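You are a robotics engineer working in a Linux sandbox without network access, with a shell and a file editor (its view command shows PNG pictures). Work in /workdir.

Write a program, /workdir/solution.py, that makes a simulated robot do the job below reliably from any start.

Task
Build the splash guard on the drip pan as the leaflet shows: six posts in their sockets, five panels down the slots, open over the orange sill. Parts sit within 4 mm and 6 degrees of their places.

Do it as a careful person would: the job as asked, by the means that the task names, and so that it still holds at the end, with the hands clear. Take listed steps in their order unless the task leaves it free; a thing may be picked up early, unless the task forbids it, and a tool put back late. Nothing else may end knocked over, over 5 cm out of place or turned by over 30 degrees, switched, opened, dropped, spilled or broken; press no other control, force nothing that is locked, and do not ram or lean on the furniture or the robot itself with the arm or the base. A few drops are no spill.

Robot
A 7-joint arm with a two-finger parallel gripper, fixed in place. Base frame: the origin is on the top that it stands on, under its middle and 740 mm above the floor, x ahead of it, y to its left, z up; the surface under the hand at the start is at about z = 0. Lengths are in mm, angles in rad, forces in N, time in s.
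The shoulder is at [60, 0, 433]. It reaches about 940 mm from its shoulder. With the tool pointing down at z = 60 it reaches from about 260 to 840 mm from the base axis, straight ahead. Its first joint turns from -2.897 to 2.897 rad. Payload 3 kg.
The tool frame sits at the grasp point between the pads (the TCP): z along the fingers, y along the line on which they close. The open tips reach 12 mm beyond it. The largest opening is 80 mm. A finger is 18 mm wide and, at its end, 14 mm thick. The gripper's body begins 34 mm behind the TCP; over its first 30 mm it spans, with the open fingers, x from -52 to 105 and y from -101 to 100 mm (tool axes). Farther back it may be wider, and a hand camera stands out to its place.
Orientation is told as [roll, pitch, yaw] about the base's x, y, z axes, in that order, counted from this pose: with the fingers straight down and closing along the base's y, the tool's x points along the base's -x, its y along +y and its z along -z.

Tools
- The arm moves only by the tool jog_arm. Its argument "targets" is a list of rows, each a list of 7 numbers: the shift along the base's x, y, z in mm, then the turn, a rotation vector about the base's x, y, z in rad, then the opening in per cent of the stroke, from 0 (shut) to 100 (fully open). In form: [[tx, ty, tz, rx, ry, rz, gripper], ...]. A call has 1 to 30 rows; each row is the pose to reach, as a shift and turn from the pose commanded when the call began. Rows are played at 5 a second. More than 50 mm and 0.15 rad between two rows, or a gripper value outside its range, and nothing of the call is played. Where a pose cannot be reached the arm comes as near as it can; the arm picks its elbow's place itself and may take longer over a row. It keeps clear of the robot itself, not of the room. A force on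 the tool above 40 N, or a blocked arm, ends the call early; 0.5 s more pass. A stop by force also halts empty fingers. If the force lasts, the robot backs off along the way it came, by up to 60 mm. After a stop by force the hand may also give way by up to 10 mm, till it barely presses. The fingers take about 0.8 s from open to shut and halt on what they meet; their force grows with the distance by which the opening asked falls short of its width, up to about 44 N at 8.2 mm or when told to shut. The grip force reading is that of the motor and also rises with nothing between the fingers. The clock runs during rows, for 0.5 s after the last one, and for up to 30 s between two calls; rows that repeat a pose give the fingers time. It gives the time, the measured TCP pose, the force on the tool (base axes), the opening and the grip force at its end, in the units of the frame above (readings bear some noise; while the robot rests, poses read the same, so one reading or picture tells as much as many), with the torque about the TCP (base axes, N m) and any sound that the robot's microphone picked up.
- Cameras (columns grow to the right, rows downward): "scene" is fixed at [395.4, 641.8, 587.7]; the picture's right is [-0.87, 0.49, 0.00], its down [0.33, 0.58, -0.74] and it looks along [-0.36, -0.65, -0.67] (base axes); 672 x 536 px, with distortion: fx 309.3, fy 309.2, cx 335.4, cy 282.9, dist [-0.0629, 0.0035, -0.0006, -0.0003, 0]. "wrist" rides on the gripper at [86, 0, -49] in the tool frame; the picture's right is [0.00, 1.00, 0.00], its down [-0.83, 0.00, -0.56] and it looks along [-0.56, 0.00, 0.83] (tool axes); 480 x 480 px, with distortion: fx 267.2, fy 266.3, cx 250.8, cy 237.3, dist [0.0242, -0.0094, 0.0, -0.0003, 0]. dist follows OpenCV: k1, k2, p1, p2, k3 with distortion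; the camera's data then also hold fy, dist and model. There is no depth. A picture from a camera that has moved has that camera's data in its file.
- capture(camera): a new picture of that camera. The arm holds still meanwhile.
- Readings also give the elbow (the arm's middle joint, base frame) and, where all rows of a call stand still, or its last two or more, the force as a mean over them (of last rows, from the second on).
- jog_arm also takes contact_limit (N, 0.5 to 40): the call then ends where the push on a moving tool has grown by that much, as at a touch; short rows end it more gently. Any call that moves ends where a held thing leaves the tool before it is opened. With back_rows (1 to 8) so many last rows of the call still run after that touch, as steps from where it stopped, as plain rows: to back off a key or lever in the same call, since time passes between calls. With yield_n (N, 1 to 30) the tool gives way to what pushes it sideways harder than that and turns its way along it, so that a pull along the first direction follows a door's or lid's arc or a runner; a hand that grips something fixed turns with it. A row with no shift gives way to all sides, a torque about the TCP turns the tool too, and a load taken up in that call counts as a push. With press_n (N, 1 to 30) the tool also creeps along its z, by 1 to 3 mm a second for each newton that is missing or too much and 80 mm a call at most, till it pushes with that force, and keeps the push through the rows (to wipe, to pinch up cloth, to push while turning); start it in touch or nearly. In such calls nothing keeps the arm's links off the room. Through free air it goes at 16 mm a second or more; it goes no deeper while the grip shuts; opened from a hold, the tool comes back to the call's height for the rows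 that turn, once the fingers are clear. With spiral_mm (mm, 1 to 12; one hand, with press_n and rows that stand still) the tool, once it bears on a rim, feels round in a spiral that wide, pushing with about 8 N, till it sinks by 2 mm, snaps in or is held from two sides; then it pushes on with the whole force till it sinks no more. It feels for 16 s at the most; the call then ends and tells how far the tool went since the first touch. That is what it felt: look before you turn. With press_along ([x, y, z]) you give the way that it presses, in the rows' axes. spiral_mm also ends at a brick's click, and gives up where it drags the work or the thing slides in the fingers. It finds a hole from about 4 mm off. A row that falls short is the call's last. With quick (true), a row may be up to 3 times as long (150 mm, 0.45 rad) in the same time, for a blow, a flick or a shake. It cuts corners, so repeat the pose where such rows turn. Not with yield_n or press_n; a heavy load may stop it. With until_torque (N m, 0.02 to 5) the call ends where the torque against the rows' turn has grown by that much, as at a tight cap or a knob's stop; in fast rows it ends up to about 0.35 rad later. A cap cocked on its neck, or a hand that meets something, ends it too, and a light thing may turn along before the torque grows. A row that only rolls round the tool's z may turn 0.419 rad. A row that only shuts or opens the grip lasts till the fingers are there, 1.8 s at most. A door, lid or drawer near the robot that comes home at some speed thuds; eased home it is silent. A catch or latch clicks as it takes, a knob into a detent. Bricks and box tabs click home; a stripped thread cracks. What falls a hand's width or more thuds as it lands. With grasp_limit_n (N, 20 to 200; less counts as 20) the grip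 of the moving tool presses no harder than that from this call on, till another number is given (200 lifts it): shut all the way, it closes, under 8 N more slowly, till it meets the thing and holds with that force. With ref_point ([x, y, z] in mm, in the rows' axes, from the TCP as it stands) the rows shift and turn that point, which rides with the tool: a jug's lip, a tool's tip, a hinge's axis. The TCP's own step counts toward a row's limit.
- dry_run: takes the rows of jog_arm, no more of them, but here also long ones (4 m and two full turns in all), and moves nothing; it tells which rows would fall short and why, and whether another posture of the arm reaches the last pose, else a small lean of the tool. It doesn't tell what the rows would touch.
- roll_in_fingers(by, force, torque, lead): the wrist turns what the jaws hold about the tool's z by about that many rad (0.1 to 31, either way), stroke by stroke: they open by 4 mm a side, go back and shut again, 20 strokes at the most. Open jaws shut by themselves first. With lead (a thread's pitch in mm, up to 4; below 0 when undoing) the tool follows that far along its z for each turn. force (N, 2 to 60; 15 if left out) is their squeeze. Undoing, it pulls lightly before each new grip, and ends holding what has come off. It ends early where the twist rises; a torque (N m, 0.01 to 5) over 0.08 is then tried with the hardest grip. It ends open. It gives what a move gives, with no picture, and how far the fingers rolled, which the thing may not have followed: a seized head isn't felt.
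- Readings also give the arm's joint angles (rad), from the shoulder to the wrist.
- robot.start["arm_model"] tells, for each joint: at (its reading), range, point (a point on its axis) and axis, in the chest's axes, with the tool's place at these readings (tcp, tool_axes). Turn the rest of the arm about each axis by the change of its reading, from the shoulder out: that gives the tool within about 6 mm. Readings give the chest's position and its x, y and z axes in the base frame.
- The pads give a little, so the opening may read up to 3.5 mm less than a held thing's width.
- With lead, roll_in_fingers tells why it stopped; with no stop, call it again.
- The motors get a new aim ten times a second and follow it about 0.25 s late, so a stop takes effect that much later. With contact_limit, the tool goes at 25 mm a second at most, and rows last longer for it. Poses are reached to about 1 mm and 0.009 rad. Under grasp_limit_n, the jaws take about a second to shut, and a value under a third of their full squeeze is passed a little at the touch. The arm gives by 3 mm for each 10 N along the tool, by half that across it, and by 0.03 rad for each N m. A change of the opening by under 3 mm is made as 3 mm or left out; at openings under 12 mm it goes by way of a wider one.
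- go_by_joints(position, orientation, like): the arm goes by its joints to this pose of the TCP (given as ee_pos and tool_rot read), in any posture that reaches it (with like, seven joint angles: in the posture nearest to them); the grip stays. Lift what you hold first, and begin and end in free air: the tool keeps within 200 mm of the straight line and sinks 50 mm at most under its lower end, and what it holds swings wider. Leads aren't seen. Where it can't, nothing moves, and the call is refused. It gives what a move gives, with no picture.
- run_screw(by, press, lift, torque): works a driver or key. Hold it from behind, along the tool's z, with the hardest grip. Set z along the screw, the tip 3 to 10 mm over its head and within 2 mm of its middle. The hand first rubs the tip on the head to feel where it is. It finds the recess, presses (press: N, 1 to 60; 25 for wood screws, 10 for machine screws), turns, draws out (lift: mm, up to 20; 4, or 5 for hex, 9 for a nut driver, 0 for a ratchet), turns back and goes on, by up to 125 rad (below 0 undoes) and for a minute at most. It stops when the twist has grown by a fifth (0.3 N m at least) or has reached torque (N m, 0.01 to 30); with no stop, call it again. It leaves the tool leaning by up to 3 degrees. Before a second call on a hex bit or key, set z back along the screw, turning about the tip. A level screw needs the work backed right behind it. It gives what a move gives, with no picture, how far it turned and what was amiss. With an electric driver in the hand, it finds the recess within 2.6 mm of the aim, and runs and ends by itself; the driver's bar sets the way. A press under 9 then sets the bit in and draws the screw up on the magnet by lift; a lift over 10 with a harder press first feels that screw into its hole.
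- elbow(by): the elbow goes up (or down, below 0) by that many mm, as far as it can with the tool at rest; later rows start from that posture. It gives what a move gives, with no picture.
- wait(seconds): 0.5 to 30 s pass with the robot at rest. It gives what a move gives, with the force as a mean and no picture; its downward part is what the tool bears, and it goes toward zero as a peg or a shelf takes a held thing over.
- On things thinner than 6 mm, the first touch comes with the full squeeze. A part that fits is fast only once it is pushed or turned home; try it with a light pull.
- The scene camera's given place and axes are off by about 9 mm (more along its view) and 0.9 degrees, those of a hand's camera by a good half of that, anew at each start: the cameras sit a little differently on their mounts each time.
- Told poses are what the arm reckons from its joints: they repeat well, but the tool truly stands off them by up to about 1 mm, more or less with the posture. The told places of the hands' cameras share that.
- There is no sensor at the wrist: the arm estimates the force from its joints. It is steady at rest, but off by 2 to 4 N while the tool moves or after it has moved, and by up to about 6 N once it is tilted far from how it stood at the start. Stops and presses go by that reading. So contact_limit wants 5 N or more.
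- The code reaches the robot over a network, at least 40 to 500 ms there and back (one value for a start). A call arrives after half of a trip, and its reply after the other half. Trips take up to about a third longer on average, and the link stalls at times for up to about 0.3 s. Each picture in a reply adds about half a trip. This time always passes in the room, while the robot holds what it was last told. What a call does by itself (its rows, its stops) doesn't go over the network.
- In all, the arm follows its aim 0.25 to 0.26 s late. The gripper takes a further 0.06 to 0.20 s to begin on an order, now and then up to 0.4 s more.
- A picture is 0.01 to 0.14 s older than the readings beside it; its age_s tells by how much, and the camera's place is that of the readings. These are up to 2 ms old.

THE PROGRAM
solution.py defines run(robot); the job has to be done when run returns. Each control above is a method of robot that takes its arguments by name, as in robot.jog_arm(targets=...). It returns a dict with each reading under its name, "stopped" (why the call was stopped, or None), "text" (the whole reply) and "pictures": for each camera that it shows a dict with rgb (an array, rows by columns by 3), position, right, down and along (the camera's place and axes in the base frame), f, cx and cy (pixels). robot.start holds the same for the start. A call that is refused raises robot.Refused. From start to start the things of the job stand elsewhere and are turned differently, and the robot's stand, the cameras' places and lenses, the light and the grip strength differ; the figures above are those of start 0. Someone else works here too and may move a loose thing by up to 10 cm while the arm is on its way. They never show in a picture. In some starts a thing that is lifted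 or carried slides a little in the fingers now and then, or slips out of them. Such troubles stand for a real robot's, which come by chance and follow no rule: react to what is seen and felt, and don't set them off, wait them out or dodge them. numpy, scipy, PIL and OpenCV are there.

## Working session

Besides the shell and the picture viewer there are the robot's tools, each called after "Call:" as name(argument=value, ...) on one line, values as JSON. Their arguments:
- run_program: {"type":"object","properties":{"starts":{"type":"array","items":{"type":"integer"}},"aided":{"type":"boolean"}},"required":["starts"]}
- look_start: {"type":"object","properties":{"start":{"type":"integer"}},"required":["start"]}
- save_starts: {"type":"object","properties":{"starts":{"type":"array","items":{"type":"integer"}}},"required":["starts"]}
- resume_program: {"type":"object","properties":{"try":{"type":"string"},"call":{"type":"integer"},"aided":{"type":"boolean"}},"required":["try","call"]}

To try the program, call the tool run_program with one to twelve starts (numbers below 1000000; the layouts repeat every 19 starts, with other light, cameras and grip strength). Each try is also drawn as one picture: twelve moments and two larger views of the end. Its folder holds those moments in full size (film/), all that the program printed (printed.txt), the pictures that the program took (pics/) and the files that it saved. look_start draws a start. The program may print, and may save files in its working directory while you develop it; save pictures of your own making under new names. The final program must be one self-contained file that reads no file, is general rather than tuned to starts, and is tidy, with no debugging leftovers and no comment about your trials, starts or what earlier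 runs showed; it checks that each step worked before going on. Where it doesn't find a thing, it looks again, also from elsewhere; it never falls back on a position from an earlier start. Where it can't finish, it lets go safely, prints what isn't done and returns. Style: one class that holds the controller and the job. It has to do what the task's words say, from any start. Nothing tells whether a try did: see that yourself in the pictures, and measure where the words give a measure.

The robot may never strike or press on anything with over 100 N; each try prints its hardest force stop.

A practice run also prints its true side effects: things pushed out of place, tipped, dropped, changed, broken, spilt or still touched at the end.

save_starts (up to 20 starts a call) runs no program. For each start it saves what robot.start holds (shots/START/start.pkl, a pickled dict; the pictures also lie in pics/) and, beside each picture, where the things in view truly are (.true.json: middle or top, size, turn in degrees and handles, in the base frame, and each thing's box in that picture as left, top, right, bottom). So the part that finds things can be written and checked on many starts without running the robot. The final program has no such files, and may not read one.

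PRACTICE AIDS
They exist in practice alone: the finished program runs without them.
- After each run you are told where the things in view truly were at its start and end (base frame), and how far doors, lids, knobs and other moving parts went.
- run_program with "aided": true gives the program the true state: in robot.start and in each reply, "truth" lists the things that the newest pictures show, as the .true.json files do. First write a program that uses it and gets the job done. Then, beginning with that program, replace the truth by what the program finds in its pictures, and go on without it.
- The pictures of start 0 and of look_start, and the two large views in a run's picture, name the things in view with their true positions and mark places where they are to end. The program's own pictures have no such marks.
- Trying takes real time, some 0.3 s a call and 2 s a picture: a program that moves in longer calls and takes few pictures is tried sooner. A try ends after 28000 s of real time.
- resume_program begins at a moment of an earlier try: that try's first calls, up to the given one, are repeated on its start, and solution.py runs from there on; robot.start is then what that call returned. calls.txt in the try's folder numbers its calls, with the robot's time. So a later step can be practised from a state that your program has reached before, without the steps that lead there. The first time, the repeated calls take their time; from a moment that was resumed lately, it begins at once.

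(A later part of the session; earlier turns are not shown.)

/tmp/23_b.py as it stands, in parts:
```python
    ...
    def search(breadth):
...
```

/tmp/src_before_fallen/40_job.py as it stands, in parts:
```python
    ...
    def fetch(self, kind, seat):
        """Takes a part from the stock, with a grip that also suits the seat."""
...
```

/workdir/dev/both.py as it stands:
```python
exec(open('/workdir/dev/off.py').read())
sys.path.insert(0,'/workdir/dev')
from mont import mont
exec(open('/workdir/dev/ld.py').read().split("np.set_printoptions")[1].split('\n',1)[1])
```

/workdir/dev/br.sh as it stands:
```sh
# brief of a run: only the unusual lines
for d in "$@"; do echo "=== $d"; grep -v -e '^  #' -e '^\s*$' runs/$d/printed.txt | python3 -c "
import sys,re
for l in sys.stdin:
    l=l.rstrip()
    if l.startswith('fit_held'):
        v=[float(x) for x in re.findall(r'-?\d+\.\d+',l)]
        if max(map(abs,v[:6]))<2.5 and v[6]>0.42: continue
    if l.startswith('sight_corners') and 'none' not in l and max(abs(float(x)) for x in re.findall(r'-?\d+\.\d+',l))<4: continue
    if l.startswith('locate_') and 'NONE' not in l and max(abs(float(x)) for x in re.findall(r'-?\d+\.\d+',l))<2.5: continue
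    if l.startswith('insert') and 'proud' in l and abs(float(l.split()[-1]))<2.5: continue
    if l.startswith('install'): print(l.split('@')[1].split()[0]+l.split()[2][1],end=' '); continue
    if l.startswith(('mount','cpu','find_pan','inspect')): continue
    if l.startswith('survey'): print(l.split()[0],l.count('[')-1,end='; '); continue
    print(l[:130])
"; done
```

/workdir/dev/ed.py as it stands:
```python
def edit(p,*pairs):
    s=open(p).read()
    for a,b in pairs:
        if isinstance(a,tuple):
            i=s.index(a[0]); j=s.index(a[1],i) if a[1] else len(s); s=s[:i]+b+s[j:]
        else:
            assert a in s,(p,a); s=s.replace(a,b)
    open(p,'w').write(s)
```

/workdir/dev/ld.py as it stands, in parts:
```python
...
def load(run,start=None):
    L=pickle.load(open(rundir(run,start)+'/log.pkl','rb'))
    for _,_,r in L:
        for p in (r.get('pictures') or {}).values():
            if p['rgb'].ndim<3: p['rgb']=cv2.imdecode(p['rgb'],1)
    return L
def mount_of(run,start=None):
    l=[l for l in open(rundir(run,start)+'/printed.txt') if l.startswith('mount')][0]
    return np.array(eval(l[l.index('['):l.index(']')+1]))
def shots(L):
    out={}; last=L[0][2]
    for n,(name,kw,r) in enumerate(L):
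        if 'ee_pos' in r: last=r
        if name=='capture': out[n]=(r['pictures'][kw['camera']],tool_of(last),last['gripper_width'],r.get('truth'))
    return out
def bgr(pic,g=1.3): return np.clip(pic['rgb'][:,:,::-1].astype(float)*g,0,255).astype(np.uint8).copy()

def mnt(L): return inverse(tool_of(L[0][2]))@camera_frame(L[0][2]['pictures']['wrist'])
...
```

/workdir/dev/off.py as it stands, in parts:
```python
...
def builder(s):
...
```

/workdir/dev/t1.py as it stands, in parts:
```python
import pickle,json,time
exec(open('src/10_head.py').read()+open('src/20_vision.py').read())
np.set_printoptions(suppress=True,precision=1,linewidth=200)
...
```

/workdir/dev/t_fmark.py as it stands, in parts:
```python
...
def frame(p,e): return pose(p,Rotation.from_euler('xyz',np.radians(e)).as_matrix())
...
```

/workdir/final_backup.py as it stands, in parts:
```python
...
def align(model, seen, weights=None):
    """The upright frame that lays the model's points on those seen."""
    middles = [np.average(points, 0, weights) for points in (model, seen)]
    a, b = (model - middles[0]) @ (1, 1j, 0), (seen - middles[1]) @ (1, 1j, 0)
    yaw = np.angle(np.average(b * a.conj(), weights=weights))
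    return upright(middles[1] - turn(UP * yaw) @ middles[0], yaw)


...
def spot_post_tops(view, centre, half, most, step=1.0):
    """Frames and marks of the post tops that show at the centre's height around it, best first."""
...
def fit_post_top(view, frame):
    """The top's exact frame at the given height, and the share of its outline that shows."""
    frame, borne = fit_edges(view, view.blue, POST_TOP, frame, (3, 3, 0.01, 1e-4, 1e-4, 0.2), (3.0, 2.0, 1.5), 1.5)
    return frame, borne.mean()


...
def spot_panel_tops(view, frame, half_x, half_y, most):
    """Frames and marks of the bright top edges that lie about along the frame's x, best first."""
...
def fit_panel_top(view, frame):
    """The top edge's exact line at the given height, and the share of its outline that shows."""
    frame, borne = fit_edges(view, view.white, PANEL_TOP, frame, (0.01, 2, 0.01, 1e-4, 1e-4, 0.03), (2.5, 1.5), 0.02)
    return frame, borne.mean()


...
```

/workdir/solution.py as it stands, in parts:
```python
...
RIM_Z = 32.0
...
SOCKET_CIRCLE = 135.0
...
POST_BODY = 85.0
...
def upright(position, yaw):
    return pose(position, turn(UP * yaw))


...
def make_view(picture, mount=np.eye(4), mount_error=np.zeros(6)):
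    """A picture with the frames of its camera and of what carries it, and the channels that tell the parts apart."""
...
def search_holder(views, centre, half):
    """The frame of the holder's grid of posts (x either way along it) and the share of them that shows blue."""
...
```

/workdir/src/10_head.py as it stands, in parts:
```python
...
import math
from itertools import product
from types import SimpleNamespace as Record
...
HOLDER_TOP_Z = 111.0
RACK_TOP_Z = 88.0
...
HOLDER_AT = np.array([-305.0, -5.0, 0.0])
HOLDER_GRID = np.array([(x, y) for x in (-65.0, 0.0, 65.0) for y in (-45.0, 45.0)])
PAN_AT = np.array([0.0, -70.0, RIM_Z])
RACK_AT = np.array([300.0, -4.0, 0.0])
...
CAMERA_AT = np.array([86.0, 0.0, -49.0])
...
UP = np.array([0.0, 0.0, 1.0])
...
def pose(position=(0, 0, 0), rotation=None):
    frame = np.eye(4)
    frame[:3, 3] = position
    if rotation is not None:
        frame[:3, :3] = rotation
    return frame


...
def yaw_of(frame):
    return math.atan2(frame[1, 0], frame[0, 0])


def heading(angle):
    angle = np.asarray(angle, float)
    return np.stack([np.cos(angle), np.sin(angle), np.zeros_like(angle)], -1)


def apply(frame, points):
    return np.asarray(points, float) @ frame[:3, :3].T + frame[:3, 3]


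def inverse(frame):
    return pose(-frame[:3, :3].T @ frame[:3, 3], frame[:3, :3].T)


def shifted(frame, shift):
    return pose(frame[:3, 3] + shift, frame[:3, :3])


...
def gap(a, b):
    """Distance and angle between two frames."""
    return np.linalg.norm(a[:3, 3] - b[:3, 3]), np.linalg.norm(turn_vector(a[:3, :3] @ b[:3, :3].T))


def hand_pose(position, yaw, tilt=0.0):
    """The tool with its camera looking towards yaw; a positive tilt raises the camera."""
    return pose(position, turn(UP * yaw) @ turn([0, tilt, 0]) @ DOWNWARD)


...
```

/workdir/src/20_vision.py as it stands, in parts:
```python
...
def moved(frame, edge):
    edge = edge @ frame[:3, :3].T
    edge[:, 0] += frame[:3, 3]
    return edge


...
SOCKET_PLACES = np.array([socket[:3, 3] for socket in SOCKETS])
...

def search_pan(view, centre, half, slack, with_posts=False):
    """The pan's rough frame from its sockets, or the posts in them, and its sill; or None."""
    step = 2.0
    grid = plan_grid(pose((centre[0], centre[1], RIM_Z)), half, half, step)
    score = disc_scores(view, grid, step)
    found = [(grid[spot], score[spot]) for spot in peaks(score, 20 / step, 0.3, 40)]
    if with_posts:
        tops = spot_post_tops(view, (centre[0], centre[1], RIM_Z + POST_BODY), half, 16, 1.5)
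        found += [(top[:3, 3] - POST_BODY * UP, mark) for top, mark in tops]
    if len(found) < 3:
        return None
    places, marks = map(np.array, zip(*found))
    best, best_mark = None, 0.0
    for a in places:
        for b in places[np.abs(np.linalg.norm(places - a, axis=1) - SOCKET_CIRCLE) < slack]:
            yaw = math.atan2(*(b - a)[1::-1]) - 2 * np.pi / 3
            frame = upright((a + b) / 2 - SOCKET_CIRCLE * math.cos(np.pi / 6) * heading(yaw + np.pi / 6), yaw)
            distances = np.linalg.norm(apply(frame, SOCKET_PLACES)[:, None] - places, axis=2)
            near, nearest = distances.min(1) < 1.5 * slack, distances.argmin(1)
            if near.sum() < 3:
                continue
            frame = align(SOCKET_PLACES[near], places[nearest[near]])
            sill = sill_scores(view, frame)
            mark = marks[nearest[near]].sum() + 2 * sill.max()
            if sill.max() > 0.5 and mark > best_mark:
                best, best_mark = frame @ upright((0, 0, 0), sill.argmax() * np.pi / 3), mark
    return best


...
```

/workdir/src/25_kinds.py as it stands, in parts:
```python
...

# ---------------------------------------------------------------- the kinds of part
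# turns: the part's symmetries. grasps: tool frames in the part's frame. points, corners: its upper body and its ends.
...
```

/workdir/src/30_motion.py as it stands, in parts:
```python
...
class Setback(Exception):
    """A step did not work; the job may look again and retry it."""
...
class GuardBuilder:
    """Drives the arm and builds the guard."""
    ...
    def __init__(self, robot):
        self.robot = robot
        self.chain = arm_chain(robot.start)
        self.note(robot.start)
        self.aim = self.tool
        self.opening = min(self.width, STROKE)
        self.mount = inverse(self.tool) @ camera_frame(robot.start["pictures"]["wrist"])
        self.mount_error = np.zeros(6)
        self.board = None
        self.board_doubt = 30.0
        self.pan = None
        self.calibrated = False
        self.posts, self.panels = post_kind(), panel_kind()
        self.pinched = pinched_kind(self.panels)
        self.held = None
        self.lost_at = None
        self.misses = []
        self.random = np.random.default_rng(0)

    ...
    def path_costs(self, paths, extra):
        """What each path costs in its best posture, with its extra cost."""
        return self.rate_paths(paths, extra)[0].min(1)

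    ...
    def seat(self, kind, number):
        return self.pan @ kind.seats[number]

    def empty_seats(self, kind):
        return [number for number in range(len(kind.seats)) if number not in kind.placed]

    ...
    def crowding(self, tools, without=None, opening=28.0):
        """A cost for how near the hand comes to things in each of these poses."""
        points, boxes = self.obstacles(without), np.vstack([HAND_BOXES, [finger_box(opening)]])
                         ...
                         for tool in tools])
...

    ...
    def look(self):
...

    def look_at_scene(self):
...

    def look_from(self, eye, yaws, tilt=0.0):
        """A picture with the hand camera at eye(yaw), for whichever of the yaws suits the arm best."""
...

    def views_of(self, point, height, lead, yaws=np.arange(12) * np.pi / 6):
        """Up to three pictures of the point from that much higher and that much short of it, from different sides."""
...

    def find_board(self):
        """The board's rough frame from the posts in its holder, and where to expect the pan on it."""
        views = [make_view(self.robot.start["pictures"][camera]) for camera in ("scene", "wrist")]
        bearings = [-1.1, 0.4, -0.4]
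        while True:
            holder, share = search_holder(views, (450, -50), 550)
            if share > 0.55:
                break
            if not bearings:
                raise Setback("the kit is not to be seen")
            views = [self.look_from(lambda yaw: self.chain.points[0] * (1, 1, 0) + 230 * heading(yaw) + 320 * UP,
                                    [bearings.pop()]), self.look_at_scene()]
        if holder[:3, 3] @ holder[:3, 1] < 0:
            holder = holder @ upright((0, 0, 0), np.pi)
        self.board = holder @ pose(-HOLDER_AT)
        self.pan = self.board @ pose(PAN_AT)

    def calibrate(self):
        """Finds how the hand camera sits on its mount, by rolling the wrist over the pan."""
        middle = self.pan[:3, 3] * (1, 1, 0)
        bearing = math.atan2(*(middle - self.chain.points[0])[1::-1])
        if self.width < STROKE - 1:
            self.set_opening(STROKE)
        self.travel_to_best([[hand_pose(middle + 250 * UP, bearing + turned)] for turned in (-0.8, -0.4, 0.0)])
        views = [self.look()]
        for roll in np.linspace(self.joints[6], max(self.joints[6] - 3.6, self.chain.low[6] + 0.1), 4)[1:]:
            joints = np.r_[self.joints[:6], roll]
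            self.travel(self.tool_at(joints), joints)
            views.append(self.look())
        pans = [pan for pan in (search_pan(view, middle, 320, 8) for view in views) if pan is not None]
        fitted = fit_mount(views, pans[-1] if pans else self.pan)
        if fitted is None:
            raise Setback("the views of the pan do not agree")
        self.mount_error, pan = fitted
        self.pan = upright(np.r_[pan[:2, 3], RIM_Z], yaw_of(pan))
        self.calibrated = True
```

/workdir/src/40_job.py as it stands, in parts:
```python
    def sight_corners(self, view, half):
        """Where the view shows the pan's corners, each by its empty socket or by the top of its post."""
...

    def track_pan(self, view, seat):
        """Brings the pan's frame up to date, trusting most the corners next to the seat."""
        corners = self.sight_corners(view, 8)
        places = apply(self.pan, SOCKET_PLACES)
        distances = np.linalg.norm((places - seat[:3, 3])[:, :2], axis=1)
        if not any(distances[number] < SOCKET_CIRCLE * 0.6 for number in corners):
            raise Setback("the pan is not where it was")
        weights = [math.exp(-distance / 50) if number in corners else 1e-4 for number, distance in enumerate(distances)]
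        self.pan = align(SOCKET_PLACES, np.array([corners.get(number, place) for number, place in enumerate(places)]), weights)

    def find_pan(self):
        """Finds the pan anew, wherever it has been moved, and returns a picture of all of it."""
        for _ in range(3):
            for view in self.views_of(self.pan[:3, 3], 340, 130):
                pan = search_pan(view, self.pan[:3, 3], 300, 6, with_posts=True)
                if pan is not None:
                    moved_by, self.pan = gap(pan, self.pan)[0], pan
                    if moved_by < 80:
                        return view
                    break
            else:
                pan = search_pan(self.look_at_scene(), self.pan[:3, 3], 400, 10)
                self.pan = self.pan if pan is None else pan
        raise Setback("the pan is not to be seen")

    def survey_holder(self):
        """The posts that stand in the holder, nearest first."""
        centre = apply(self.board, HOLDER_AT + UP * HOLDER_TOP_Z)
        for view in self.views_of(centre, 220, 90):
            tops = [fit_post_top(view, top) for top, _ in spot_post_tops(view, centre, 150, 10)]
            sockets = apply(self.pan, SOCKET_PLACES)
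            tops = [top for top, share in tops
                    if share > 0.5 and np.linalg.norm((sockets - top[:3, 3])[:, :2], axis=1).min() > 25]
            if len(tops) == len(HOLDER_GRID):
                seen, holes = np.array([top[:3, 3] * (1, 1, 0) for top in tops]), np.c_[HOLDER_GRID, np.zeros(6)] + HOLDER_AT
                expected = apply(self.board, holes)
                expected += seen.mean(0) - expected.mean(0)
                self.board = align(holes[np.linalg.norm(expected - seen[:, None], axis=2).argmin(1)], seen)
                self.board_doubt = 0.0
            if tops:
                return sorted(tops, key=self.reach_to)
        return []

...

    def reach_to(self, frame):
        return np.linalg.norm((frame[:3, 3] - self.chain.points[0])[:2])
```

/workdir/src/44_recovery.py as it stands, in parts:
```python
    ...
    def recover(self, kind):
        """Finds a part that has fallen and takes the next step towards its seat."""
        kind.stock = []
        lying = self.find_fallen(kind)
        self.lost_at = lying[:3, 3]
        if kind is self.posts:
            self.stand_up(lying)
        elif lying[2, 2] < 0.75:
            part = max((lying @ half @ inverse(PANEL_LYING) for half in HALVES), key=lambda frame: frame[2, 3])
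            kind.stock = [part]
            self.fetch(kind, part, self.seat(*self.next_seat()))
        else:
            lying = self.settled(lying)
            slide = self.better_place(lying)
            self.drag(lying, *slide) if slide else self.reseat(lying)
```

View /tmp/v.png

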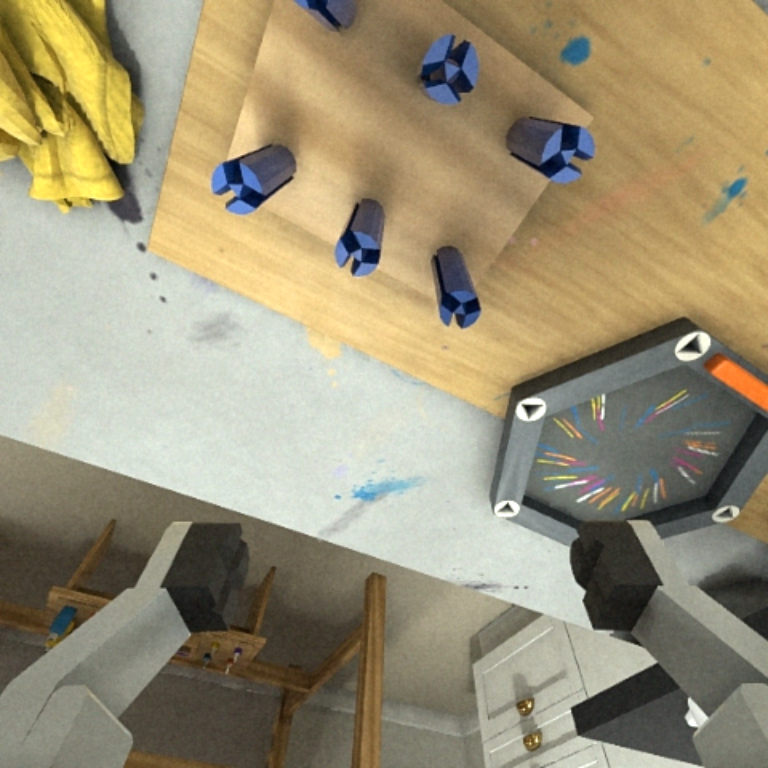

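```bash
cd /workdir && python3 - <<'E'
exec(open('dev/ed.py').read())
edit('src/40_job.py',
(("    def survey_holder","    def reach_to"),
'''    def fit_board(self, posts):
        """Corrects the board's frame by the posts in its holder, if they span the whole grid of holes."""
        seen, holes = np.array([post[:3, 3] * (1, 1, 0) for post in posts]), np.c_[HOLDER_GRID, np.zeros(6)]
        local = apply(inverse(self.board), seen)
        middle = (local.min(0) + local.max(0)) / 2
        distances = np.linalg.norm(local[:, None] - middle - holes, axis=2)
        if len(posts) > 2 and distances.min(1).max() < 20:
            self.board, self.board_doubt = align(HOLDER_AT + holes[distances.argmin(1)], seen), 0.0
        elif self.board_doubt:
            self.board = self.board @ pose(middle - HOLDER_AT)
            raise Setback("only a part of the holder is to be seen")

    def survey(self, kind, views, spot):
        """The parts that stand ready, as spotted in as many of the views as it takes to find one for each empty seat."""
        parts, seats = [], [self.seat(kind, number) for number in range(len(kind.seats))]
        for view in views:
            for part in spot(view):
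                if min(gap(part, other)[0] for other in parts + seats) > 25:
                    parts.append(part)
            if len(parts) >= len(self.empty_seats(kind)):
                break
        return parts

    def survey_holder(self):
        """The posts that stand in the holder, nearest first."""
        centre = apply(self.board, HOLDER_AT + UP * HOLDER_TOP_Z)
        posts = self.survey(self.posts, self.views_of(centre, 220, 90), lambda view: standing_posts(view, centre))
        if posts:
            self.fit_board(posts)
        return sorted(posts, key=self.reach_to)

    def survey_rack(self):
        """The panels that stand in the rack, farthest first."""
        rack = self.board @ pose(RACK_AT + UP * RACK_TOP_Z)
        views = (view for lead, angles in ((110, (-90, 90)), (50, (-120, -60, 60, 120)))
                 for view in islice(self.views_of(rack[:3, 3], 230, lead, yaw_of(rack) + np.radians(angles)), 1))
        panels = self.survey(self.panels, views, lambda view: standing_panels(view, rack))
        return sorted(panels, key=self.reach_to, reverse=True)

'''))
edit('src/10_head.py',("from itertools import product","from itertools import islice, product"))
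edit('src/25_kinds.py',('''# ---------------------------------------------------------------- the kinds of part''',
'''def standing_posts(view, centre):
    tops = [fit_post_top(view, top) for top, _ in spot_post_tops(view, centre, 190, 10)]
    return [top for top, share in tops if share > 0.5]


def standing_panels(view, rack):
    tops = [fit_panel_top(view, top) for top, mark in spot_panel_tops(view, rack, 40, 140, 7) if mark > 0.5]
    return [top for top, share in tops if share > 0.8]


# ---------------------------------------------------------------- the kinds of part'''))
edit('src/30_motion.py',("self.board_doubt = 30.0","self.board_doubt = 40.0"))
edit('src/44_recovery.py',('''key=lambda frame: frame[2, 3])
            kind.stock = [part]
            self.fetch(kind, part, self''','''key=lambda frame: frame[2, 3])
            kind.stock = [part @ pose(-4 * UP)]
            self.fetch(kind, kind.stock[0], self'''))
E
cat > dev/t_views.py <<'E'
exec(open('/workdir/dev/off.py').read())
def vc(b,point,h,lead,yaws):
    tools=[hand_pose((0,0,0),y) for y in yaws]; tools=[shifted(t,point+h*UP-lead*heading(y)-t[:3,:3]@CAMERA_AT) for t,y in zip(tools,yaws)]
    return b.path_costs([[t] for t in tools],b.crowding(tools))
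A=np.arange(12)*np.pi/6
for s in range(19):
    b,posts,panels=builder(s); B=b.board; out=[]
    for dy in (-70,0,70):
        b.board=B@pose((0,dy,0)); b.board_doubt=40
        m=b.pan[:3,3]*(1,1,0); bearing=math.atan2(*(m-b.chain.points[0])[1::-1])
        out.append(np.r_[vc(b,apply(b.board,PAN_AT),340,130,A).min(),vc(b,b.pan[:3,3],340,130,A).min(),b.path_costs([[hand_pose(m+250*UP,bearing+t)] for t in (-.8,-.4,0)],0.).min(),vc(b,apply(b.board,HOLDER_AT+UP*111),220,90,A).min()].round(0))
    b.board=B; b.board_doubt=0; b.posts.placed.update(range(6)); b.posts.stock=[]
    rack = b.board @ pose(RACK_AT + UP * RACK_TOP_Z)
    print(s,*out,vc(b,rack[:3,3],230,110,yaw_of(rack)+np.radians([-90,90])).round(0),vc(b,rack[:3,3],230,50,yaw_of(rack)+np.radians([-120,-60,60,120])).round(0),flush=True)
E
python3 dev/t_views.py
```

```text
0 [1. 3. 2. 2.] [1. 0. 0. 2.] [0. 0. 0. 2.] [3. 5.] [5. 6. 2. 2.]
1 [2. 2. 2. 1.] [1. 1. 2. 1.] [1. 1. 1. 1.] [3. 5.] [7. 6. 2. 2.]
2 [13. inf  4.  2.] [4. 4. 4. 2.] [2. 2. 4. 2.] [ 4. inf] [inf inf  3.  3.]
3 [1. 7. 2. 2.] [0. 2. 1. 2.] [0. 0. 0. 2.] [3. 5.] [5. 6. 2. 2.]
4 [1. 2. 1. 2.] [0. 0. 0. 2.] [0. 0. 0. 2.] [3. 5.] [5. 6. 2. 2.]
5 [2. 2. 2. 1.] [1. 2. 2. 1.] [1. 1. 2. 1.] [3. 5.] [7. 6. 2. 2.]
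6 [1. 5. 2. 2.] [1. 1. 1. 1.] [0. 1. 0. 1.] [ 7. inf] [inf inf  4.  4.]
7 [1. 1. 1. 2.] [1. 1. 0. 2.] [0. 1. 0. 2.] [3. 4.] [5. 6. 2. 2.]
8 [1. 2. 2. 2.] [1. 1. 1. 2.] [0. 0. 0. 2.] [ 5. inf] [inf inf  4.  3.]
9 [1. 3. 1. 2.] [1. 0. 0. 2.] [0. 0. 0. 2.] [ 6. inf] [inf inf  4.  3.]
10 [1. 3. 1. 1.] [1. 1. 1. 1.] [0. 1. 1. 1.] [3. 5.] [7. 6. 2. 2.]
11 [ 1. inf  2.  2.] [1. 3. 2. 2.] [0. 0. 0. 2.] [ 5. inf] [inf inf  4.  3.]
12 [ 1. inf  2.  2.] [1. 3. 1. 2.] [0. 0. 0. 2.] [ 5. inf] [inf inf  3.  3.]
13 [1. 3. 1. 2.] [1. 1. 1. 2.] [0. 0. 0. 2.] [ 6. inf] [inf inf  4.  3.]
14 [2. 3. 2. 2.] [1. 2. 2. 2.] [1. 1. 2. 2.] [ 6. inf] [inf inf  4.  4.]
15 [1. 2. 2. 2.] [1. 1. 1. 2.] [0. 0. 0. 2.] [ 5. inf] [inf inf  4.  3.]
16 [1. 1. 1. 2.] [1. 0. 0. 2.] [0. 0. 0. 2.] [3. 5.] [5. 6. 2. 2.]
17 [1. 2. 1. 2.] [0. 0. 0. 2.] [0. 0. 0. 2.] [ 5. inf] [inf inf  4.  3.]
18 [1. 7. 2. 2.] [1. 2. 1. 2.] [0. 0. 0. 2.] [3. 5.] [6. 7. 2. 2.]
```

```bash
cd /workdir && python3 - <<'E'
exec(open('dev/ed.py').read())
edit('src/40_job.py',('''            raise Setback("only a part of the holder is to be seen")
''',''),
('''"""Corrects the board's frame by the posts in its holder, if they span the whole grid of holes."""''',
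 '''"""Corrects the board's frame by the posts in its holder; beyond doubt if they span the whole grid of holes."""'''))
edit('src/30_motion.py',(("    def find_board","    def calibrate"),
'''    def overviews(self):
        """Pairs of pictures in which to look for the kit: as the arm stands, then with the hand looking round."""
        yield [self.look(), self.look_at_scene()]
        for bearing in (-0.4, 0.4, -1.1):
            yield [self.look_from(lambda yaw: self.chain.points[0] * (1, 1, 0) + 230 * heading(yaw) + 320 * UP, [bearing]),
                   self.look_at_scene()]

    def find_board(self):
        """Finds the board by the posts in its holder, first roughly and then from close by."""
        self.board, self.board_doubt = None, 40.0
        for views in self.overviews():
            holder, share = search_holder(views, (450, -50), 550)
            if holder[:3, 3] @ holder[:3, 1] < 0:
                holder = holder @ upright((0, 0, 0), np.pi)
            if share > 0.55:
                self.board = holder @ pose(-HOLDER_AT)
                for _ in range(3):
                    self.pan = self.board @ pose(PAN_AT)
                    if not self.board_doubt:
                        return
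                    self.survey_holder()
                self.board = None
        raise Setback("the kit is not to be seen")

'''),("        self.board = None\n        self.board_doubt = 40.0\n","        self.board = self.board_doubt = None\n"))
E
cat > /tmp/a.py <<'E'
exec(open('/workdir/dev/both.py').read())
import re
for d in sorted(glob.glob('/workdir/runs/0[2-9]*_start*')):
    if not os.path.exists(d+'/log.pkl'): continue
    t=open(d+'/printed.txt').read(); m=re.search(r'survey_holder@(\d+)',t)
    if not m or int(m[1])>25 or 'RESUME=(' in open(d+'/solution.py').read(): continue
    run,s=int(d.split('/')[-1][:3]),int(d.split('start')[1])
    try: L=load(run,s); S=shots(L); pic=S[int(m[1])][0]
    except Exception as e: continue
    b0=builder(s%19)[0]; B=b0.board
    v=make_view(pic,mnt(L)); centre=apply(B,HOLDER_AT+UP*111)
    sh=[round(fit_post_top(v,top)[1],2) for top,_ in spot_post_tops(v,centre,190,10)]
    P=standing_posts(v,centre); b0.board_doubt=40
    if P: b0.fit_board(P)
    e=inverse(B)@b0.board; print(run,s,len(P),min(sh),b0.board_doubt,e[:2,3].round(0),np.degrees(yaw_of(e)).round(1),end=' | ')
E
python3 /tmp/a.py
```

```text
20 28 6 0.97 0.0 [-5. -5.] -0.4 | 20 31 6 0.87 0.0 [2. 4.] 0.0 | 20 40 6 0.93 0.0 [1. 4.] 0.2 | 27 35 6 0.99 0.0 [14.  9.] 0.7 | 27 37 6 0.68 0.0 [-1.  5.] 0.3 | 27 46 6 0.87 0.0 [-6.  5.] -0.4 | 27 48 6 0.96 0.0 [-1. -4.] -0.2 | 27 50 6 0.87 0.0 [-3.  1.] -0.1 | 27 90 6 0.95 0.0 [-2.  3.] 0.1 | 35 33 6 0.85 0.0 [-1. -6.] -0.2 | 35 43 6 0.93 0.0 [-3. -8.] -0.3 | 35 59 6 0.92 0.0 [-4.  7.] 0.4 | 51 100 6 0.92 0.0 [-3. -0.] 0.3 | 51 101 6 0.8 0.0 [ 5. -0.] 0.3 | 51 102 5 0.97 0.0 [ 4. -1.] 0.4 | 51 103 6 0.91 0.0 [ 1. -6.] -0.1 | 51 105 6 0.88 0.0 [-3.  3.] -0.0 | 51 109 6 0.95 0.0 [-0.  2.] 0.2 | 51 115 6 0.91 0.0 [ 2. -1.] -0.1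 | 51 116 6 0.93 0.0 [-2. -5.] -0.0 | 
```

```bash
cd /workdir && python3 - <<'E'
exec(open('dev/ed.py').read())
edit('src/30_motion.py',('''            if holder[:3, 3] @ holder[:3, 1] < 0:
                holder = holder @ upright((0, 0, 0), np.pi)
            if share > 0.55:
                self.board = holder @ pose(-HOLDER_AT)
''','''            if share > 0.55:
                is_reversed = holder[:3, 3] @ holder[:3, 1] < 0
                self.board = holder @ upright((0, 0, 0), np.pi * is_reversed) @ pose(-HOLDER_AT)
'''))
E
cat dev/xbase.py dev/inject.py; cat > dev/x_moved.py <<'E'

_fetch0=GuardBuilder.fetch
_MOVES={('post',0):(70,60,0.3),('post',3):(-90,30,-0.4),('panel',0):(10,-12,0.1),('panel',2):(20,95,0.0),('panel',4):(5,4,0.02)}
def _fetch1(self,kind,part,seat):
    _fetch0(self,kind,part,seat)
    m=_MOVES.pop((kind.name,len(kind.placed)),None)
    if m:
        print('DEV: pan belief off by',m); self.pan=shifted(self.pan,self.board[:3,:3]@(m[0],m[1],0))@upright((0,0,0),m[2])
GuardBuilder.fetch=_fetch1
E
python3 dev/mk.py extra=dev/x_moved.py
```

```text
np.set_printoptions(suppress=True, precision=2, linewidth=200)
def restore(robot,board,pan,mount,posts,panels):
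    st=robot.start
    if 'ee_pos' not in st:
        st=dict(robot.wait(seconds=0.5)); st['pictures']=robot.start['pictures']; st['arm_model']=robot.start.get('arm_model'); robot.start=st
    b=GuardBuilder(robot)
    b.board=upright((*board[:2],0),np.radians(board[2])); b.board_doubt=0; b.pan=upright((*pan[:2],32),np.radians(pan[2]+300))
    b.posts.placed.update(posts); b.panels.placed.update(panels); b.mount_error=np.array(mount,float); b.calibrated=True
    return b
def say(b,tag,name='panel',pic=False):
    r=b.robot.capture(camera='wrist'); T=[x for x in r.get('truth',[]) if name in x['name']]
    x=min(T,key=lambda x:np.linalg.norm(np.array(x['centre'])-b.tool[:3,3])) if T else {}
    print(tag,b.tool[:3,3].round(1),'w',b.width,'F',b.force,(b.stopped or '')[:40],'|',x.get('centre'),x.get('yaw'),x.get('tilt'),x.get('foot_top_z'))
def about(frame,point,vector):
    R=turn(vector); return pose(point+R@(frame[:3,3]-point),R@frame[:3,:3])
class _Done(BaseException): pass
def _inject():
    G=GuardBuilder; glide,install=G.glide,G.install; n=[0]
    def g(s,*t,**o):
        import sys
        if s.held and len(t)==2 and sys._getframe(1).f_code.co_name=='fetch':
            for d in DROPS:
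                if d[0]==s.held.kind.name and d[1]==len(s.held.kind.placed):
                    DROPS.remove(d); f=min(1,d[2]/100); top=pose(t[0][:3,3]*(1-f)+t[1][:3,3]*f,t[1][:3,:3])
                    end=shifted(top,s.board[:3,:3]@(d[3],d[4],0))
                    s.jog(t[0],top)
                    if np.hypot(d[3],d[4])>110:
                        ends=[pose(end[:3,3],turn(UP*a)@turn(s.board[:3,0]*(d+(0,))[5])@end[:3,:3]) for a in (0,.5,-.5)]; end=ends[s.travel_to_best([[e] for e in ends])]
                    rows=s.as_rows(s.rows_to([end],15)+[end]*4)
                    for r in rows[-6:]: r[6]=min(100,(s.held.kind.thickness+6)/.8)
                    s.note(s.robot.jog_arm(targets=rows)); s.aim=s.tool; s.jog(shifted(s.aim,UP*max(0,215-s.aim[2,3]))); s.set_opening(0); raise Setback('DEV DROP')
        return glide(s,*t,**o)
    def i(s,number):
        r=install(s,number); n[0]+=1
        if n[0]>=STOP: raise _Done
        return r
    G.glide,G.install=g,i
def run(robot):
    _inject()
    try:
        if not RESUME: return GuardBuilder(robot).build()
        b=restore(robot,*RESUME); b.opening=0 if b.width<2 else b.opening
        if 'experiment' in globals(): return experiment(b)
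        b.regain_footing(); b.build()
    except _Done: print('STOPPED')
DROPS=[]
STOP=99
RESUME=None
```

Call:
run_program(starts=[102,106], aided=true)

```text
start 102: the program ran to its end; ended at 457 s after 293 calls; force stops 0; side effects: none; picture: runs/052_start102/film.png
truly, at the start (base frame, mm): hexagonal drip pan middle [401.0, -185.0, 27.0], turned -2.0 degrees; slotted corner post middle [803.0, -265.0, 60.0], turned 180.0 degrees; slotted corner post middle [738.0, -265.0, 60.0], turned -155.0 degrees; slotted corner post middle [673.0, -265.0, 60.0], turned -130.0 degrees; slotted corner post middle [803.0, -355.0, 60.0], turned -105.0 degrees; slotted corner post middle [738.0, -355.0, 60.0], turned -80.0 degrees; slotted corner post middle [673.0, -355.0, 60.0], turned -55.0 degrees; guard panel middle [133.0, -215.0, 48.0], turned 180.0 degrees; guard panel middle [133.0, -263.0, 48.0], turned 180.0 degrees; guard panel middle [133.0, -311.0, 48.0], turned 180.0 degrees; guard panel middle [133.0, -359.0, 48.0], turned 180.0 degrees; guard panel middle [133.0, -407.0, 48.0], turned 180.0 degrees
truly, at the end (base frame, mm): hexagonal drip pan middle [401.0, -185.0, 27.0], turned -2.0 degrees; slotted corner post middle [473.0, -71.0, 66.0], turned 58.0 degrees; slotted corner post middle [536.0, -190.0, 66.0], turned -122.0 degrees; slotted corner post middle [465.0, -305.0, 66.0], turned 178.0 degrees; slotted corner post middle [338.0, -67.0, 66.0], turned 118.0 degrees; slotted corner post middle [266.0, -181.0, 66.0], turned 178.0 degrees; slotted corner post middle [329.0, -300.0, 66.0], turned -122.0 degrees; guard panel middle [405.0, -69.0, 72.0], turned 178.0 degrees; guard panel middle [505.0, -132.0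, 72.0], turned -62.0 degrees; guard panel middle [302.0, -124.0, 72.0], turned -122.0 degrees; guard panel middle [298.0, -242.0, 72.0], turned 118.0 degrees; guard panel middle [500.0, -248.0, 72.0], turned -122.0 degrees; splash guard kit board middle [433.0, -315.0, 14.0], turned 180.0 degrees; splash guard leaflet middle [433.0, -583.0, 133.0], turned 180.0 degrees

start 106: the program ran to its end; ended at 399 s after 266 calls; force stops 0; side effects: guard panel2 is still touched; picture: runs/052_start106/film.png
truly, at the start (base frame, mm): hexagonal drip pan middle [529.0, 83.0, 27.0], turned -135.0 degrees; slotted corner post middle [755.0, 380.0, 60.0], turned -135.0 degrees; slotted corner post middle [709.0, 334.0, 60.0], turned -110.0 degrees; slotted corner post middle [663.0, 288.0, 60.0], turned -85.0 degrees; slotted corner post middle [819.0, 317.0, 60.0], turned -60.0 degrees; slotted corner post middle [773.0, 271.0, 60.0], turned -35.0 degrees; slotted corner post middle [727.0, 225.0, 60.0], turned -10.0 degrees; guard panel middle [246.0, -58.0, 48.0], turned -135.0 degrees; guard panel middle [280.0, -92.0, 48.0], turned -135.0 degrees; guard panel middle [314.0, -126.0, 48.0], turned -135.0 degrees; guard panel middle [348.0, -160.0, 48.0], turned -135.0 degrees; guard panel middle [382.0, -194.0, 48.0], turned -135.0 degrees
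truly, at the end (base frame, mm): hexagonal drip pan middle [529.0, 83.0, 27.0], turned -135.0 degrees; slotted corner post middle [398.0, 118.0, 66.0], turned 45.0 degrees; slotted corner post middle [433.0, -12.0, 66.0], turned -135.0 degrees; slotted corner post middle [564.0, -47.0, 66.0], turned 45.0 degrees; slotted corner post middle [493.0, 214.0, 66.0], turned -135.0 degrees; slotted corner post middle [624.0, 179.0, 66.0], turned 165.0 degrees; slotted corner post middle [659.0, 49.0, 66.0], turned -15.0 degrees; guard panel middle [246.0, -58.0, 48.0], turned -135.0 degrees; guard panel middle [280.0, -92.0, 48.0], turned -135.0 degrees; guard panel middle [314.0, -127.0, 68.0], turned -135.0 degrees; guard panel middle [499.0, -30.0, 72.0], turned 166.0 degrees; guard panel middle [606.0, 5.0, 72.0], turned -129.0 degrees; splash guard kit board middle [529.0, 83.0, 14.0], turned -135.0 degrees; splash guard leaflet middle [718.0, -106.0, 133.0], turned -135.0 degrees
```

```bash
cd /workdir && sh dev/br.sh $(ls runs | grep ^052) | cut -c1-200
```

```text
=== 052_start102
survey_holder@4 6; survey_holder@17 6; DEV: pan belief off by (70, 60, 0.3)
sight_corners@30 none
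Setback: the pan is not where it was.
44o survey_holder@46 5; 64o 82o ODD 90 ['stopped in row 4: the held thing left the tool; the commanded pose is now the measured one']
Setback: stopped in row 4: the held thing left the tool; the commanded pose is now the measured one.
survey_holder@97 3; DEV: pan belief off by (-90, 30, -0.4)
sight_corners@110 3:[-7.1, 9.4]
Setback: the pan is not where it was.
124o survey_holder@127 2; 145o 164o survey_rack@167 5; DEV: pan belief off by (10, -12, 0.1)
sight_corners@183 none
Setback: the pan is not where it was.
195a survey_rack@198 4; 218a DEV: pan belief off by (20, 95, 0.0)
sight_corners@231 none
Setback: the pan is not where it was.
248a survey_rack@251 2; 272a DEV: pan belief off by (5, 4, 0.02)
sight_corners@286 0:[2.6, 2.5] 1:[4.6, 1.0] 2:[7.7, 2.3] 3:[7.0, 5.2]
291a The splash guard is built.
=== 052_start106
survey_holder@5 6; survey_holder@18 6; DEV: pan belief off by (70, 60, 0.3)
sight_corners@32 none
Setback: the pan is not where it was.
48o survey_holder@50 5; 69o 88o DEV: pan belief off by (-90, 30, -0.4)
sight_corners@103 none
Setback: the pan is not where it was.
123o survey_holder@125 2; fit_held@139 top [0.3, 0.0, -0.2] low [0.1, 0.4, -0.2] share 0.35 tilt 12 x 3
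144o 164o survey_rack@167 5; DEV: pan belief off by (10, -12, 0.1)
sight_corners@180 2:[2.9, -4.8]
185a sight_corners@198 2:[0.2, -1.0] 3:[10.7, -10.1]
203a DEV: pan belief off by (20, 95, 0.0)
sight_corners@216 none
Setback: the pan is not where it was.
Setback: the pan is not to be seen.
Setback: the pan is not to be seen.
Setback: the pan is not to be seen.
Setback: the pan is not to be seen.
Setback: the pan is not to be seen.
Setback: the pan is not to be seen.
Setback: the pan is not to be seen.
Setback: the pan is not to be seen.
Setback: the pan is not to be seen.
Setback: the pan is not to be seen.
Setback: the pan is not to be seen.
The hand could not be freed: the panel does not come to rest.
Not done: not in place: panel 1, panel 4, panel 5.
```

```bash
cd /workdir && cat dev/mont.py; cat > /tmp/a.py <<'E'
exec(open('/workdir/dev/ld.py').read())
L=load(52,106); S=shots(L); print([(n,L[n][1]['camera'][0]) for n in S if n>175])
ims=[bgr(S[n][0]) for n in S if n in (180,185,198,216)]
cv2.imwrite('/tmp/v.png',np.vstack([np.hstack(ims[:2]),np.hstack(ims[2:])]))
E
python3 /tmp/a.py; grep -A22 '#216 ' runs/052_start106/printed.txt | cut -c1-170; tail -12 runs/052_start106/printed.txt | cut -c1-200
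```

```text
import sys,numpy as np,cv2
def mont(ims,cols,out,scale=1):
    ims=[cv2.resize(i,None,fx=scale,fy=scale,interpolation=cv2.INTER_CUBIC if scale>1 else cv2.INTER_AREA) for i in ims]
    h=max(i.shape[0] for i in ims); w=max(i.shape[1] for i in ims)
    rows=(len(ims)+cols-1)//cols
    M=np.zeros((rows*h,cols*w,3),np.uint8)
    for k,i in enumerate(ims): M[k//cols*h:k//cols*h+i.shape[0],k%cols*w:k%cols*w+i.shape[1]]=i
    cv2.imwrite(out,M)
if __name__=='__main__':
    mont([cv2.imread(f) for f in sys.argv[4:]],int(sys.argv[2]),sys.argv[1],float(sys.argv[3]))
[(176, 'w'), (180, 'w'), (185, 'w'), (189, 'w'), (194, 'w'), (198, 'w'), (203, 'w'), (207, 'w'), (212, 'w'), (216, 'w'), (218, 's'), (219, 's'), (220, 's'), (222, 's'), (223, 's'), (224, 's'), (226, 's'), (227, 's'), (228, 's'), (230, 's'), (231, 's'), (232, 's'), (234, 's'), (235, 's'), (236, 's'), (238, 's'), (239, 's'), (240, 's'), (242, 's'), (243, 's'), (244, 's'), (246, 's'), (247, 's'), (248, 's'), (250, 's'), (251, 's'), (252, 's'), (254, 's'), (255, 's'), (256, 's'), (258, 's'), (259, 's'), (260, 's')]
  #216 capture {'camera': 'wrist'}
fit_held@216 top [0.1, -0.1, -0.2] low [-0.1, -0.1, -0.2] share 0.64 tilt -0 x -0
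sight_corners@216 none
Setback: the pan is not where it was.
  #217 jog t=358.1 p=[732.5, 42.6, 215.1] F=[0.5, -1.3, -2.1] w=2.9 q=[0.75, 0.87, -0.83, 1.67, 0.75, 0.95, 0.95] 
  #218 capture {'camera': 'scene'}
  #219 capture {'camera': 'scene'}
  #220 capture {'camera': 'scene'}
Setback: the pan is not to be seen.
  #221 jog t=361.1 p=[732.6, 42.4, 214.9] F=[0.4, -1.3, -2.0] w=2.9 q=[0.75, 0.87, -0.83, 1.67, 0.75, 0.95, 0.95] 
  #222 capture {'camera': 'scene'}
  #223 capture {'camera': 'scene'}
  #224 capture {'camera': 'scene'}
Setback: the pan is not to be seen.
  #225 jog t=364.1 p=[732.6, 42.4, 214.9] F=[0.4, -1.3, -2.0] w=2.9 q=[0.75, 0.87, -0.83, 1.67, 0.75, 0.95, 0.95] 
  #226 capture {'camera': 'scene'}
  #227 capture {'camera': 'scene'}
  #228 capture {'camera': 'scene'}
Setback: the pan is not to be seen.
  #229 jog t=367.1 p=[732.6, 42.4, 214.9] F=[0.4, -1.3, -2.1] w=2.9 q=[0.75, 0.87, -0.83, 1.67, 0.75, 0.95, 0.95] 
  #230 capture {'camera': 'scene'}
  #231 capture {'camera': 'scene'}
  #232 capture {'camera': 'scene'}
  #260 capture {'camera': 'scene'}
Setback: the pan is not to be seen.
  #261 jog t=391.0 p=[732.6, 42.4, 214.9] F=[0.3, -1.3, -1.9] w=2.9 q=[0.75, 0.87, -0.83, 1.67, 0.75, 0.95, 0.95] 
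  #262 go_ t=394.1 p=[327.8, -133.9, 206.6] F=[1.2, -1.2, -1.7] w=2.9 q=[1.55, 0.65, -1.67, 2.93, 1.21, 0.69, 1.1] dq=0.01 
  #263 dry_run every row is in reach
  #264 jog t=396.1 p=[313.8, -126.6, 108.5] F=[0.6, 0.2, -0.6] w=2.9 q=[0.99, 0.7, -0.98, 2.81, 1.73, 0.56, 0.74] 
  #265 jog t=397.8 p=[313.6, -127.2, 98.5] F=[-0.9, -0.3, -1.2] w=2.9 q=[0.96, 0.73, -0.94, 2.79, 1.78, 0.58, 0.71] stopped in row 5: the force on the tool changed by as much a
  #266 jog t=399.0 p=[313.8, -127.1, 98.5] F=[-0.8, -1.1, -1.5] w=2.9 q=[0.96, 0.73, -0.93, 2.79, 1.78, 0.58, 0.71] stopped in row 2: the force on the tool changed by as much a
The hand could not be freed: the panel does not come to rest.
Not done: not in place: panel 1, panel 4, panel 5.
cpu 50
                                                                                                                                                                                                        
```

View /tmp/v.png

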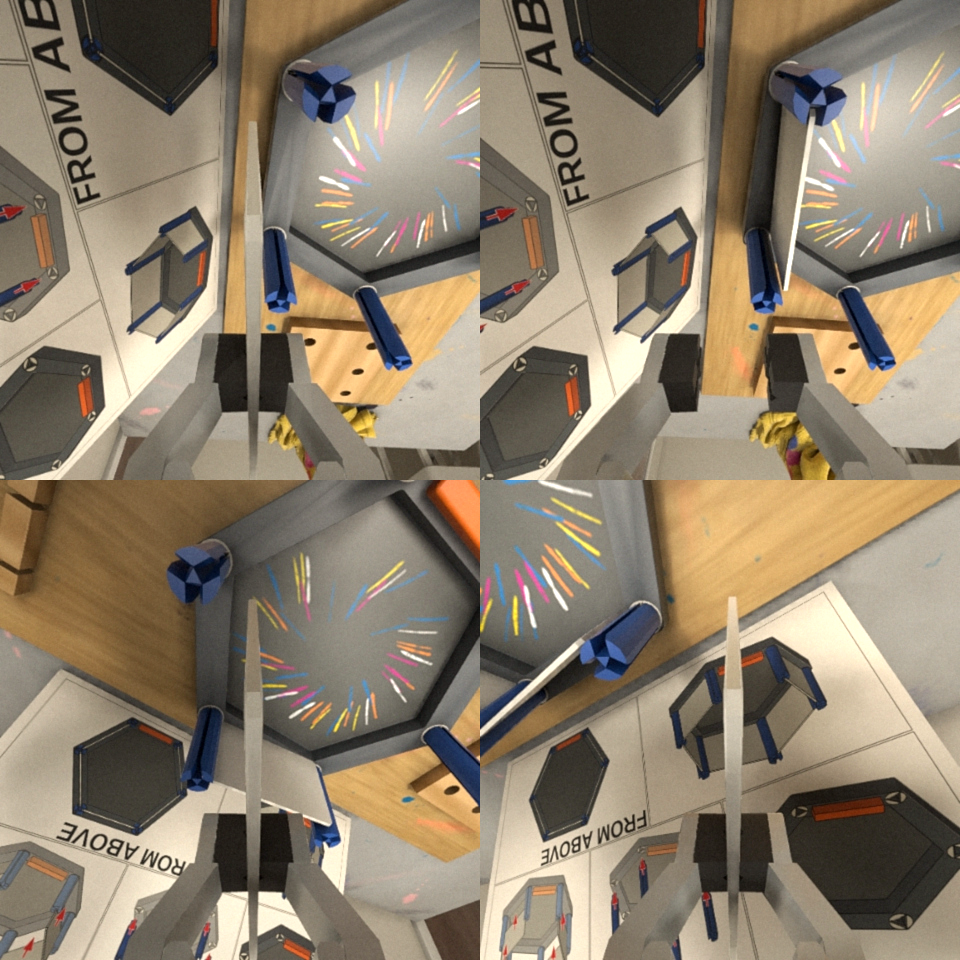

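```bash
cd /workdir && cat > /tmp/a.py <<'E'
import glob,re,numpy as np
from collections import Counter
C=Counter(); near={'post':[],'panel':[]}; far={'post':[],'panel':[]}; single=[]
for d in sorted(glob.glob('/workdir/runs/0[2-9]*_start*')):
    if not re.search(r'/(020|027|035|040|051)_',d): continue
    lines=[l for l in open(d+'/printed.txt') if l.startswith(('sight_corners','install'))]; pend=[]
    for l in lines:
        if l.startswith('sight'): pend.append({int(k):eval(v) for k,v in re.findall(r'(\d):(\[.*?\])',l)})
        else:
            kind,n=l.split()[2],int(l.split()[3]); own={n} if kind=='post' else {n,n+1}
            for c in pend:
                C[kind,len(c),len(own&set(c))]+=1
                for k,v in c.items(): (near if k in own else far)[kind].append(np.hypot(*v))
                if len(c)==1: single.append((d[-8:],kind,c))
            pend=[]
print(sorted(C.items())); print(single)
for k in near: print(k,np.percentile(near[k],[50,90,97,99,100]).round(1),np.percentile(far[k],[50,90,97,99,100]).round(1))
E
python3 /tmp/a.py
```

```text
[(('panel', 2, 1), 4), (('panel', 2, 2), 1), (('panel', 3, 1), 1), (('panel', 3, 2), 114), (('panel', 4, 2), 13), (('post', 1, 1), 10), (('post', 2, 1), 85), (('post', 3, 1), 29), (('post', 4, 1), 28), (('post', 5, 1), 19)]
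[('_start32', 'post', {2: [0.1, -0.1]}), ('_start34', 'post', {1: [0.2, -0.1]}), ('_start35', 'post', {1: [0.0, -0.6]}), ('_start36', 'post', {4: [-0.3, -0.3]}), ('_start46', 'post', {4: [0.3, -0.4]}), ('_start50', 'post', {3: [-0.2, 0.2]}), ('_start59', 'post', {4: [-0.3, -0.1]}), ('_start49', 'post', {0: [-0.1, -0.2]}), ('start102', 'post', {2: [-0.1, -0.2]}), ('start103', 'post', {4: [-0.3, -0.6]})]
post [0.4 0.9 1.5 2.  2.3] [0.6 1.3 1.8 2.2 2.8]
panel [0.6 1.3 1.8 2.3 3.3] [0.7 1.7 2.5 2.6 4.2]
```

```bash
cd /workdir && python3 - <<'E'
exec(open('dev/ed.py').read())
edit('src/40_job.py',
(("    def track_pan","    def fit_board"),
'''    def track_pan(self, view, seat):
        """Brings the pan's frame up to date, trusting most the corners next to the seat; tells how far it has moved."""
        corners = self.sight_corners(view, 8)
        places = apply(self.pan, SOCKET_PLACES)
        distances = np.linalg.norm((places - seat[:3, 3])[:, :2], axis=1)
        bearers = set(np.flatnonzero(distances < SOCKET_CIRCLE * 0.6))
        if len(corners) < len(bearers) or not bearers & set(corners):
            raise Setback("the pan is not where it was")
        seen = np.array([corners.get(number, place) for number, place in enumerate(places)])
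        weights = [math.exp(-distance / 50) if number in corners else 1e-4 for number, distance in enumerate(distances)]
        self.pan = align(SOCKET_PLACES, seen, weights)
        return np.linalg.norm(apply(self.pan, SOCKET_PLACES) - places, axis=1).max()

    def find_pan(self):
        """Finds the pan anew, wherever it has been moved, and returns a picture of it."""
        for place in [self.pan[:3, 3]] + [apply(self.board, PAN_AT + (x, -40, 0)) for x in (0, -120, 120)]:
            for view in self.views_of(place, 340, 130):
                pan = search_pan(view, place, 300, 6, least=4)
                if pan is not None:
                    self.pan = pan
                    return view
        raise Setback("the pan is not to be seen")

'''))
edit('src/20_vision.py',
('def search_pan(view, centre, half, slack, with_posts=False):\n    """The pan\'s rough frame from its sockets, or the posts in them, and its sill; or None."""',
 'def search_pan(view, centre, half, slack, least):\n    """The pan\'s rough frame from its sill and at least that many sockets, or posts in them; or None."""'),
('''    if with_posts:
        tops = spot_post_tops(view, (centre[0], centre[1], RIM_Z + POST_BODY), half, 16, 1.5)
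        found += [(top[:3, 3] - POST_BODY * UP, mark) for top, mark in tops]
    if len(found) < 3:''','''    tops = spot_post_tops(view, (centre[0], centre[1], RIM_Z + POST_BODY), half, 16, 1.5)
    found += [(top[:3, 3] - POST_BODY * UP, mark) for top, mark in tops]
    if len(found) < least:'''),("if near.sum() < 3:","if near.sum() < least:"))
edit('src/30_motion.py',("search_pan(view, middle, 320, 8)","search_pan(view, middle, 320, 8, least=3)"))
E
cat > /tmp/a.py <<'E'
exec(open('/workdir/dev/both.py').read())
import re,time
out=[]
for d in sorted(glob.glob('/workdir/runs/0[2-9]*_start*')):
    if not os.path.exists(d+'/log.pkl') or 'RESUME=(' in open(d+'/solution.py').read(): continue
    t=open(d+'/printed.txt').read(); run,s=int(d.split('/')[-1][:3]),int(d.split('start')[1])
    try: L=load(run,s); S=shots(L); me=mount_of(run,s)
    except Exception as e: continue
    row=[]
    for k,n in enumerate(map(int,re.findall(r'find_pan@(\d+)',t))):
        if n not in S or not S[n][3]: continue
        P=[x for x in S[n][3] if 'drip' in x['name']]
        if not P: continue
        T=upright((*P[0]['centre'][:2],32),np.radians(P[0]['yaw']+300))
        v=make_view(S[n][0],mnt(L),me*(k>0))
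        for least in (6,5,4,3,0):
            f=least and search_pan(v,T[:3,3],300,6,least)
            if least==0: row.append('NONE')
            elif f is not None: row.append(f"{least}:{np.linalg.norm(apply(f,SOCKET_PLACES)-apply(T,SOCKET_PLACES),axis=1).max():.0f}"); break
    print(run,s,*row,end=' | ',flush=True)
E
python3 /tmp/a.py
```

```text
20 28 6:8 6:2 | 20 31 6:7 6:2 6:2 6:2 6:2 6:2 | 20 40 6:4 6:2 | 27 35 6:14 6:2 | 27 37 6:7 6:3 6:3 | 27 46 6:10 6:1 | 27 48 6:4 6:3 | 27 50 6:5 6:2 | 27 90 6:4 6:3 | 35 33 6:6 6:2 6:2 | 35 43 5:7 6:2 | 35 59 6:8 6:2 | 51 100 6:6 6:3 | 51 101 6:7 6:2 | 51 102 6:5 6:3 6:3 6:3 | 51 103 6:6 6:3 | 51 105 5:3 6:3 | 51 109 6:3 6:4 | 51 115 6:4 6:2 6:4 | 51 116 6:8 6:4 | 52 102 5:4 6:1 6:1 6:2 6:2 6:2 6:1 | 52 106 6:4 5:1 5:0 | 
```

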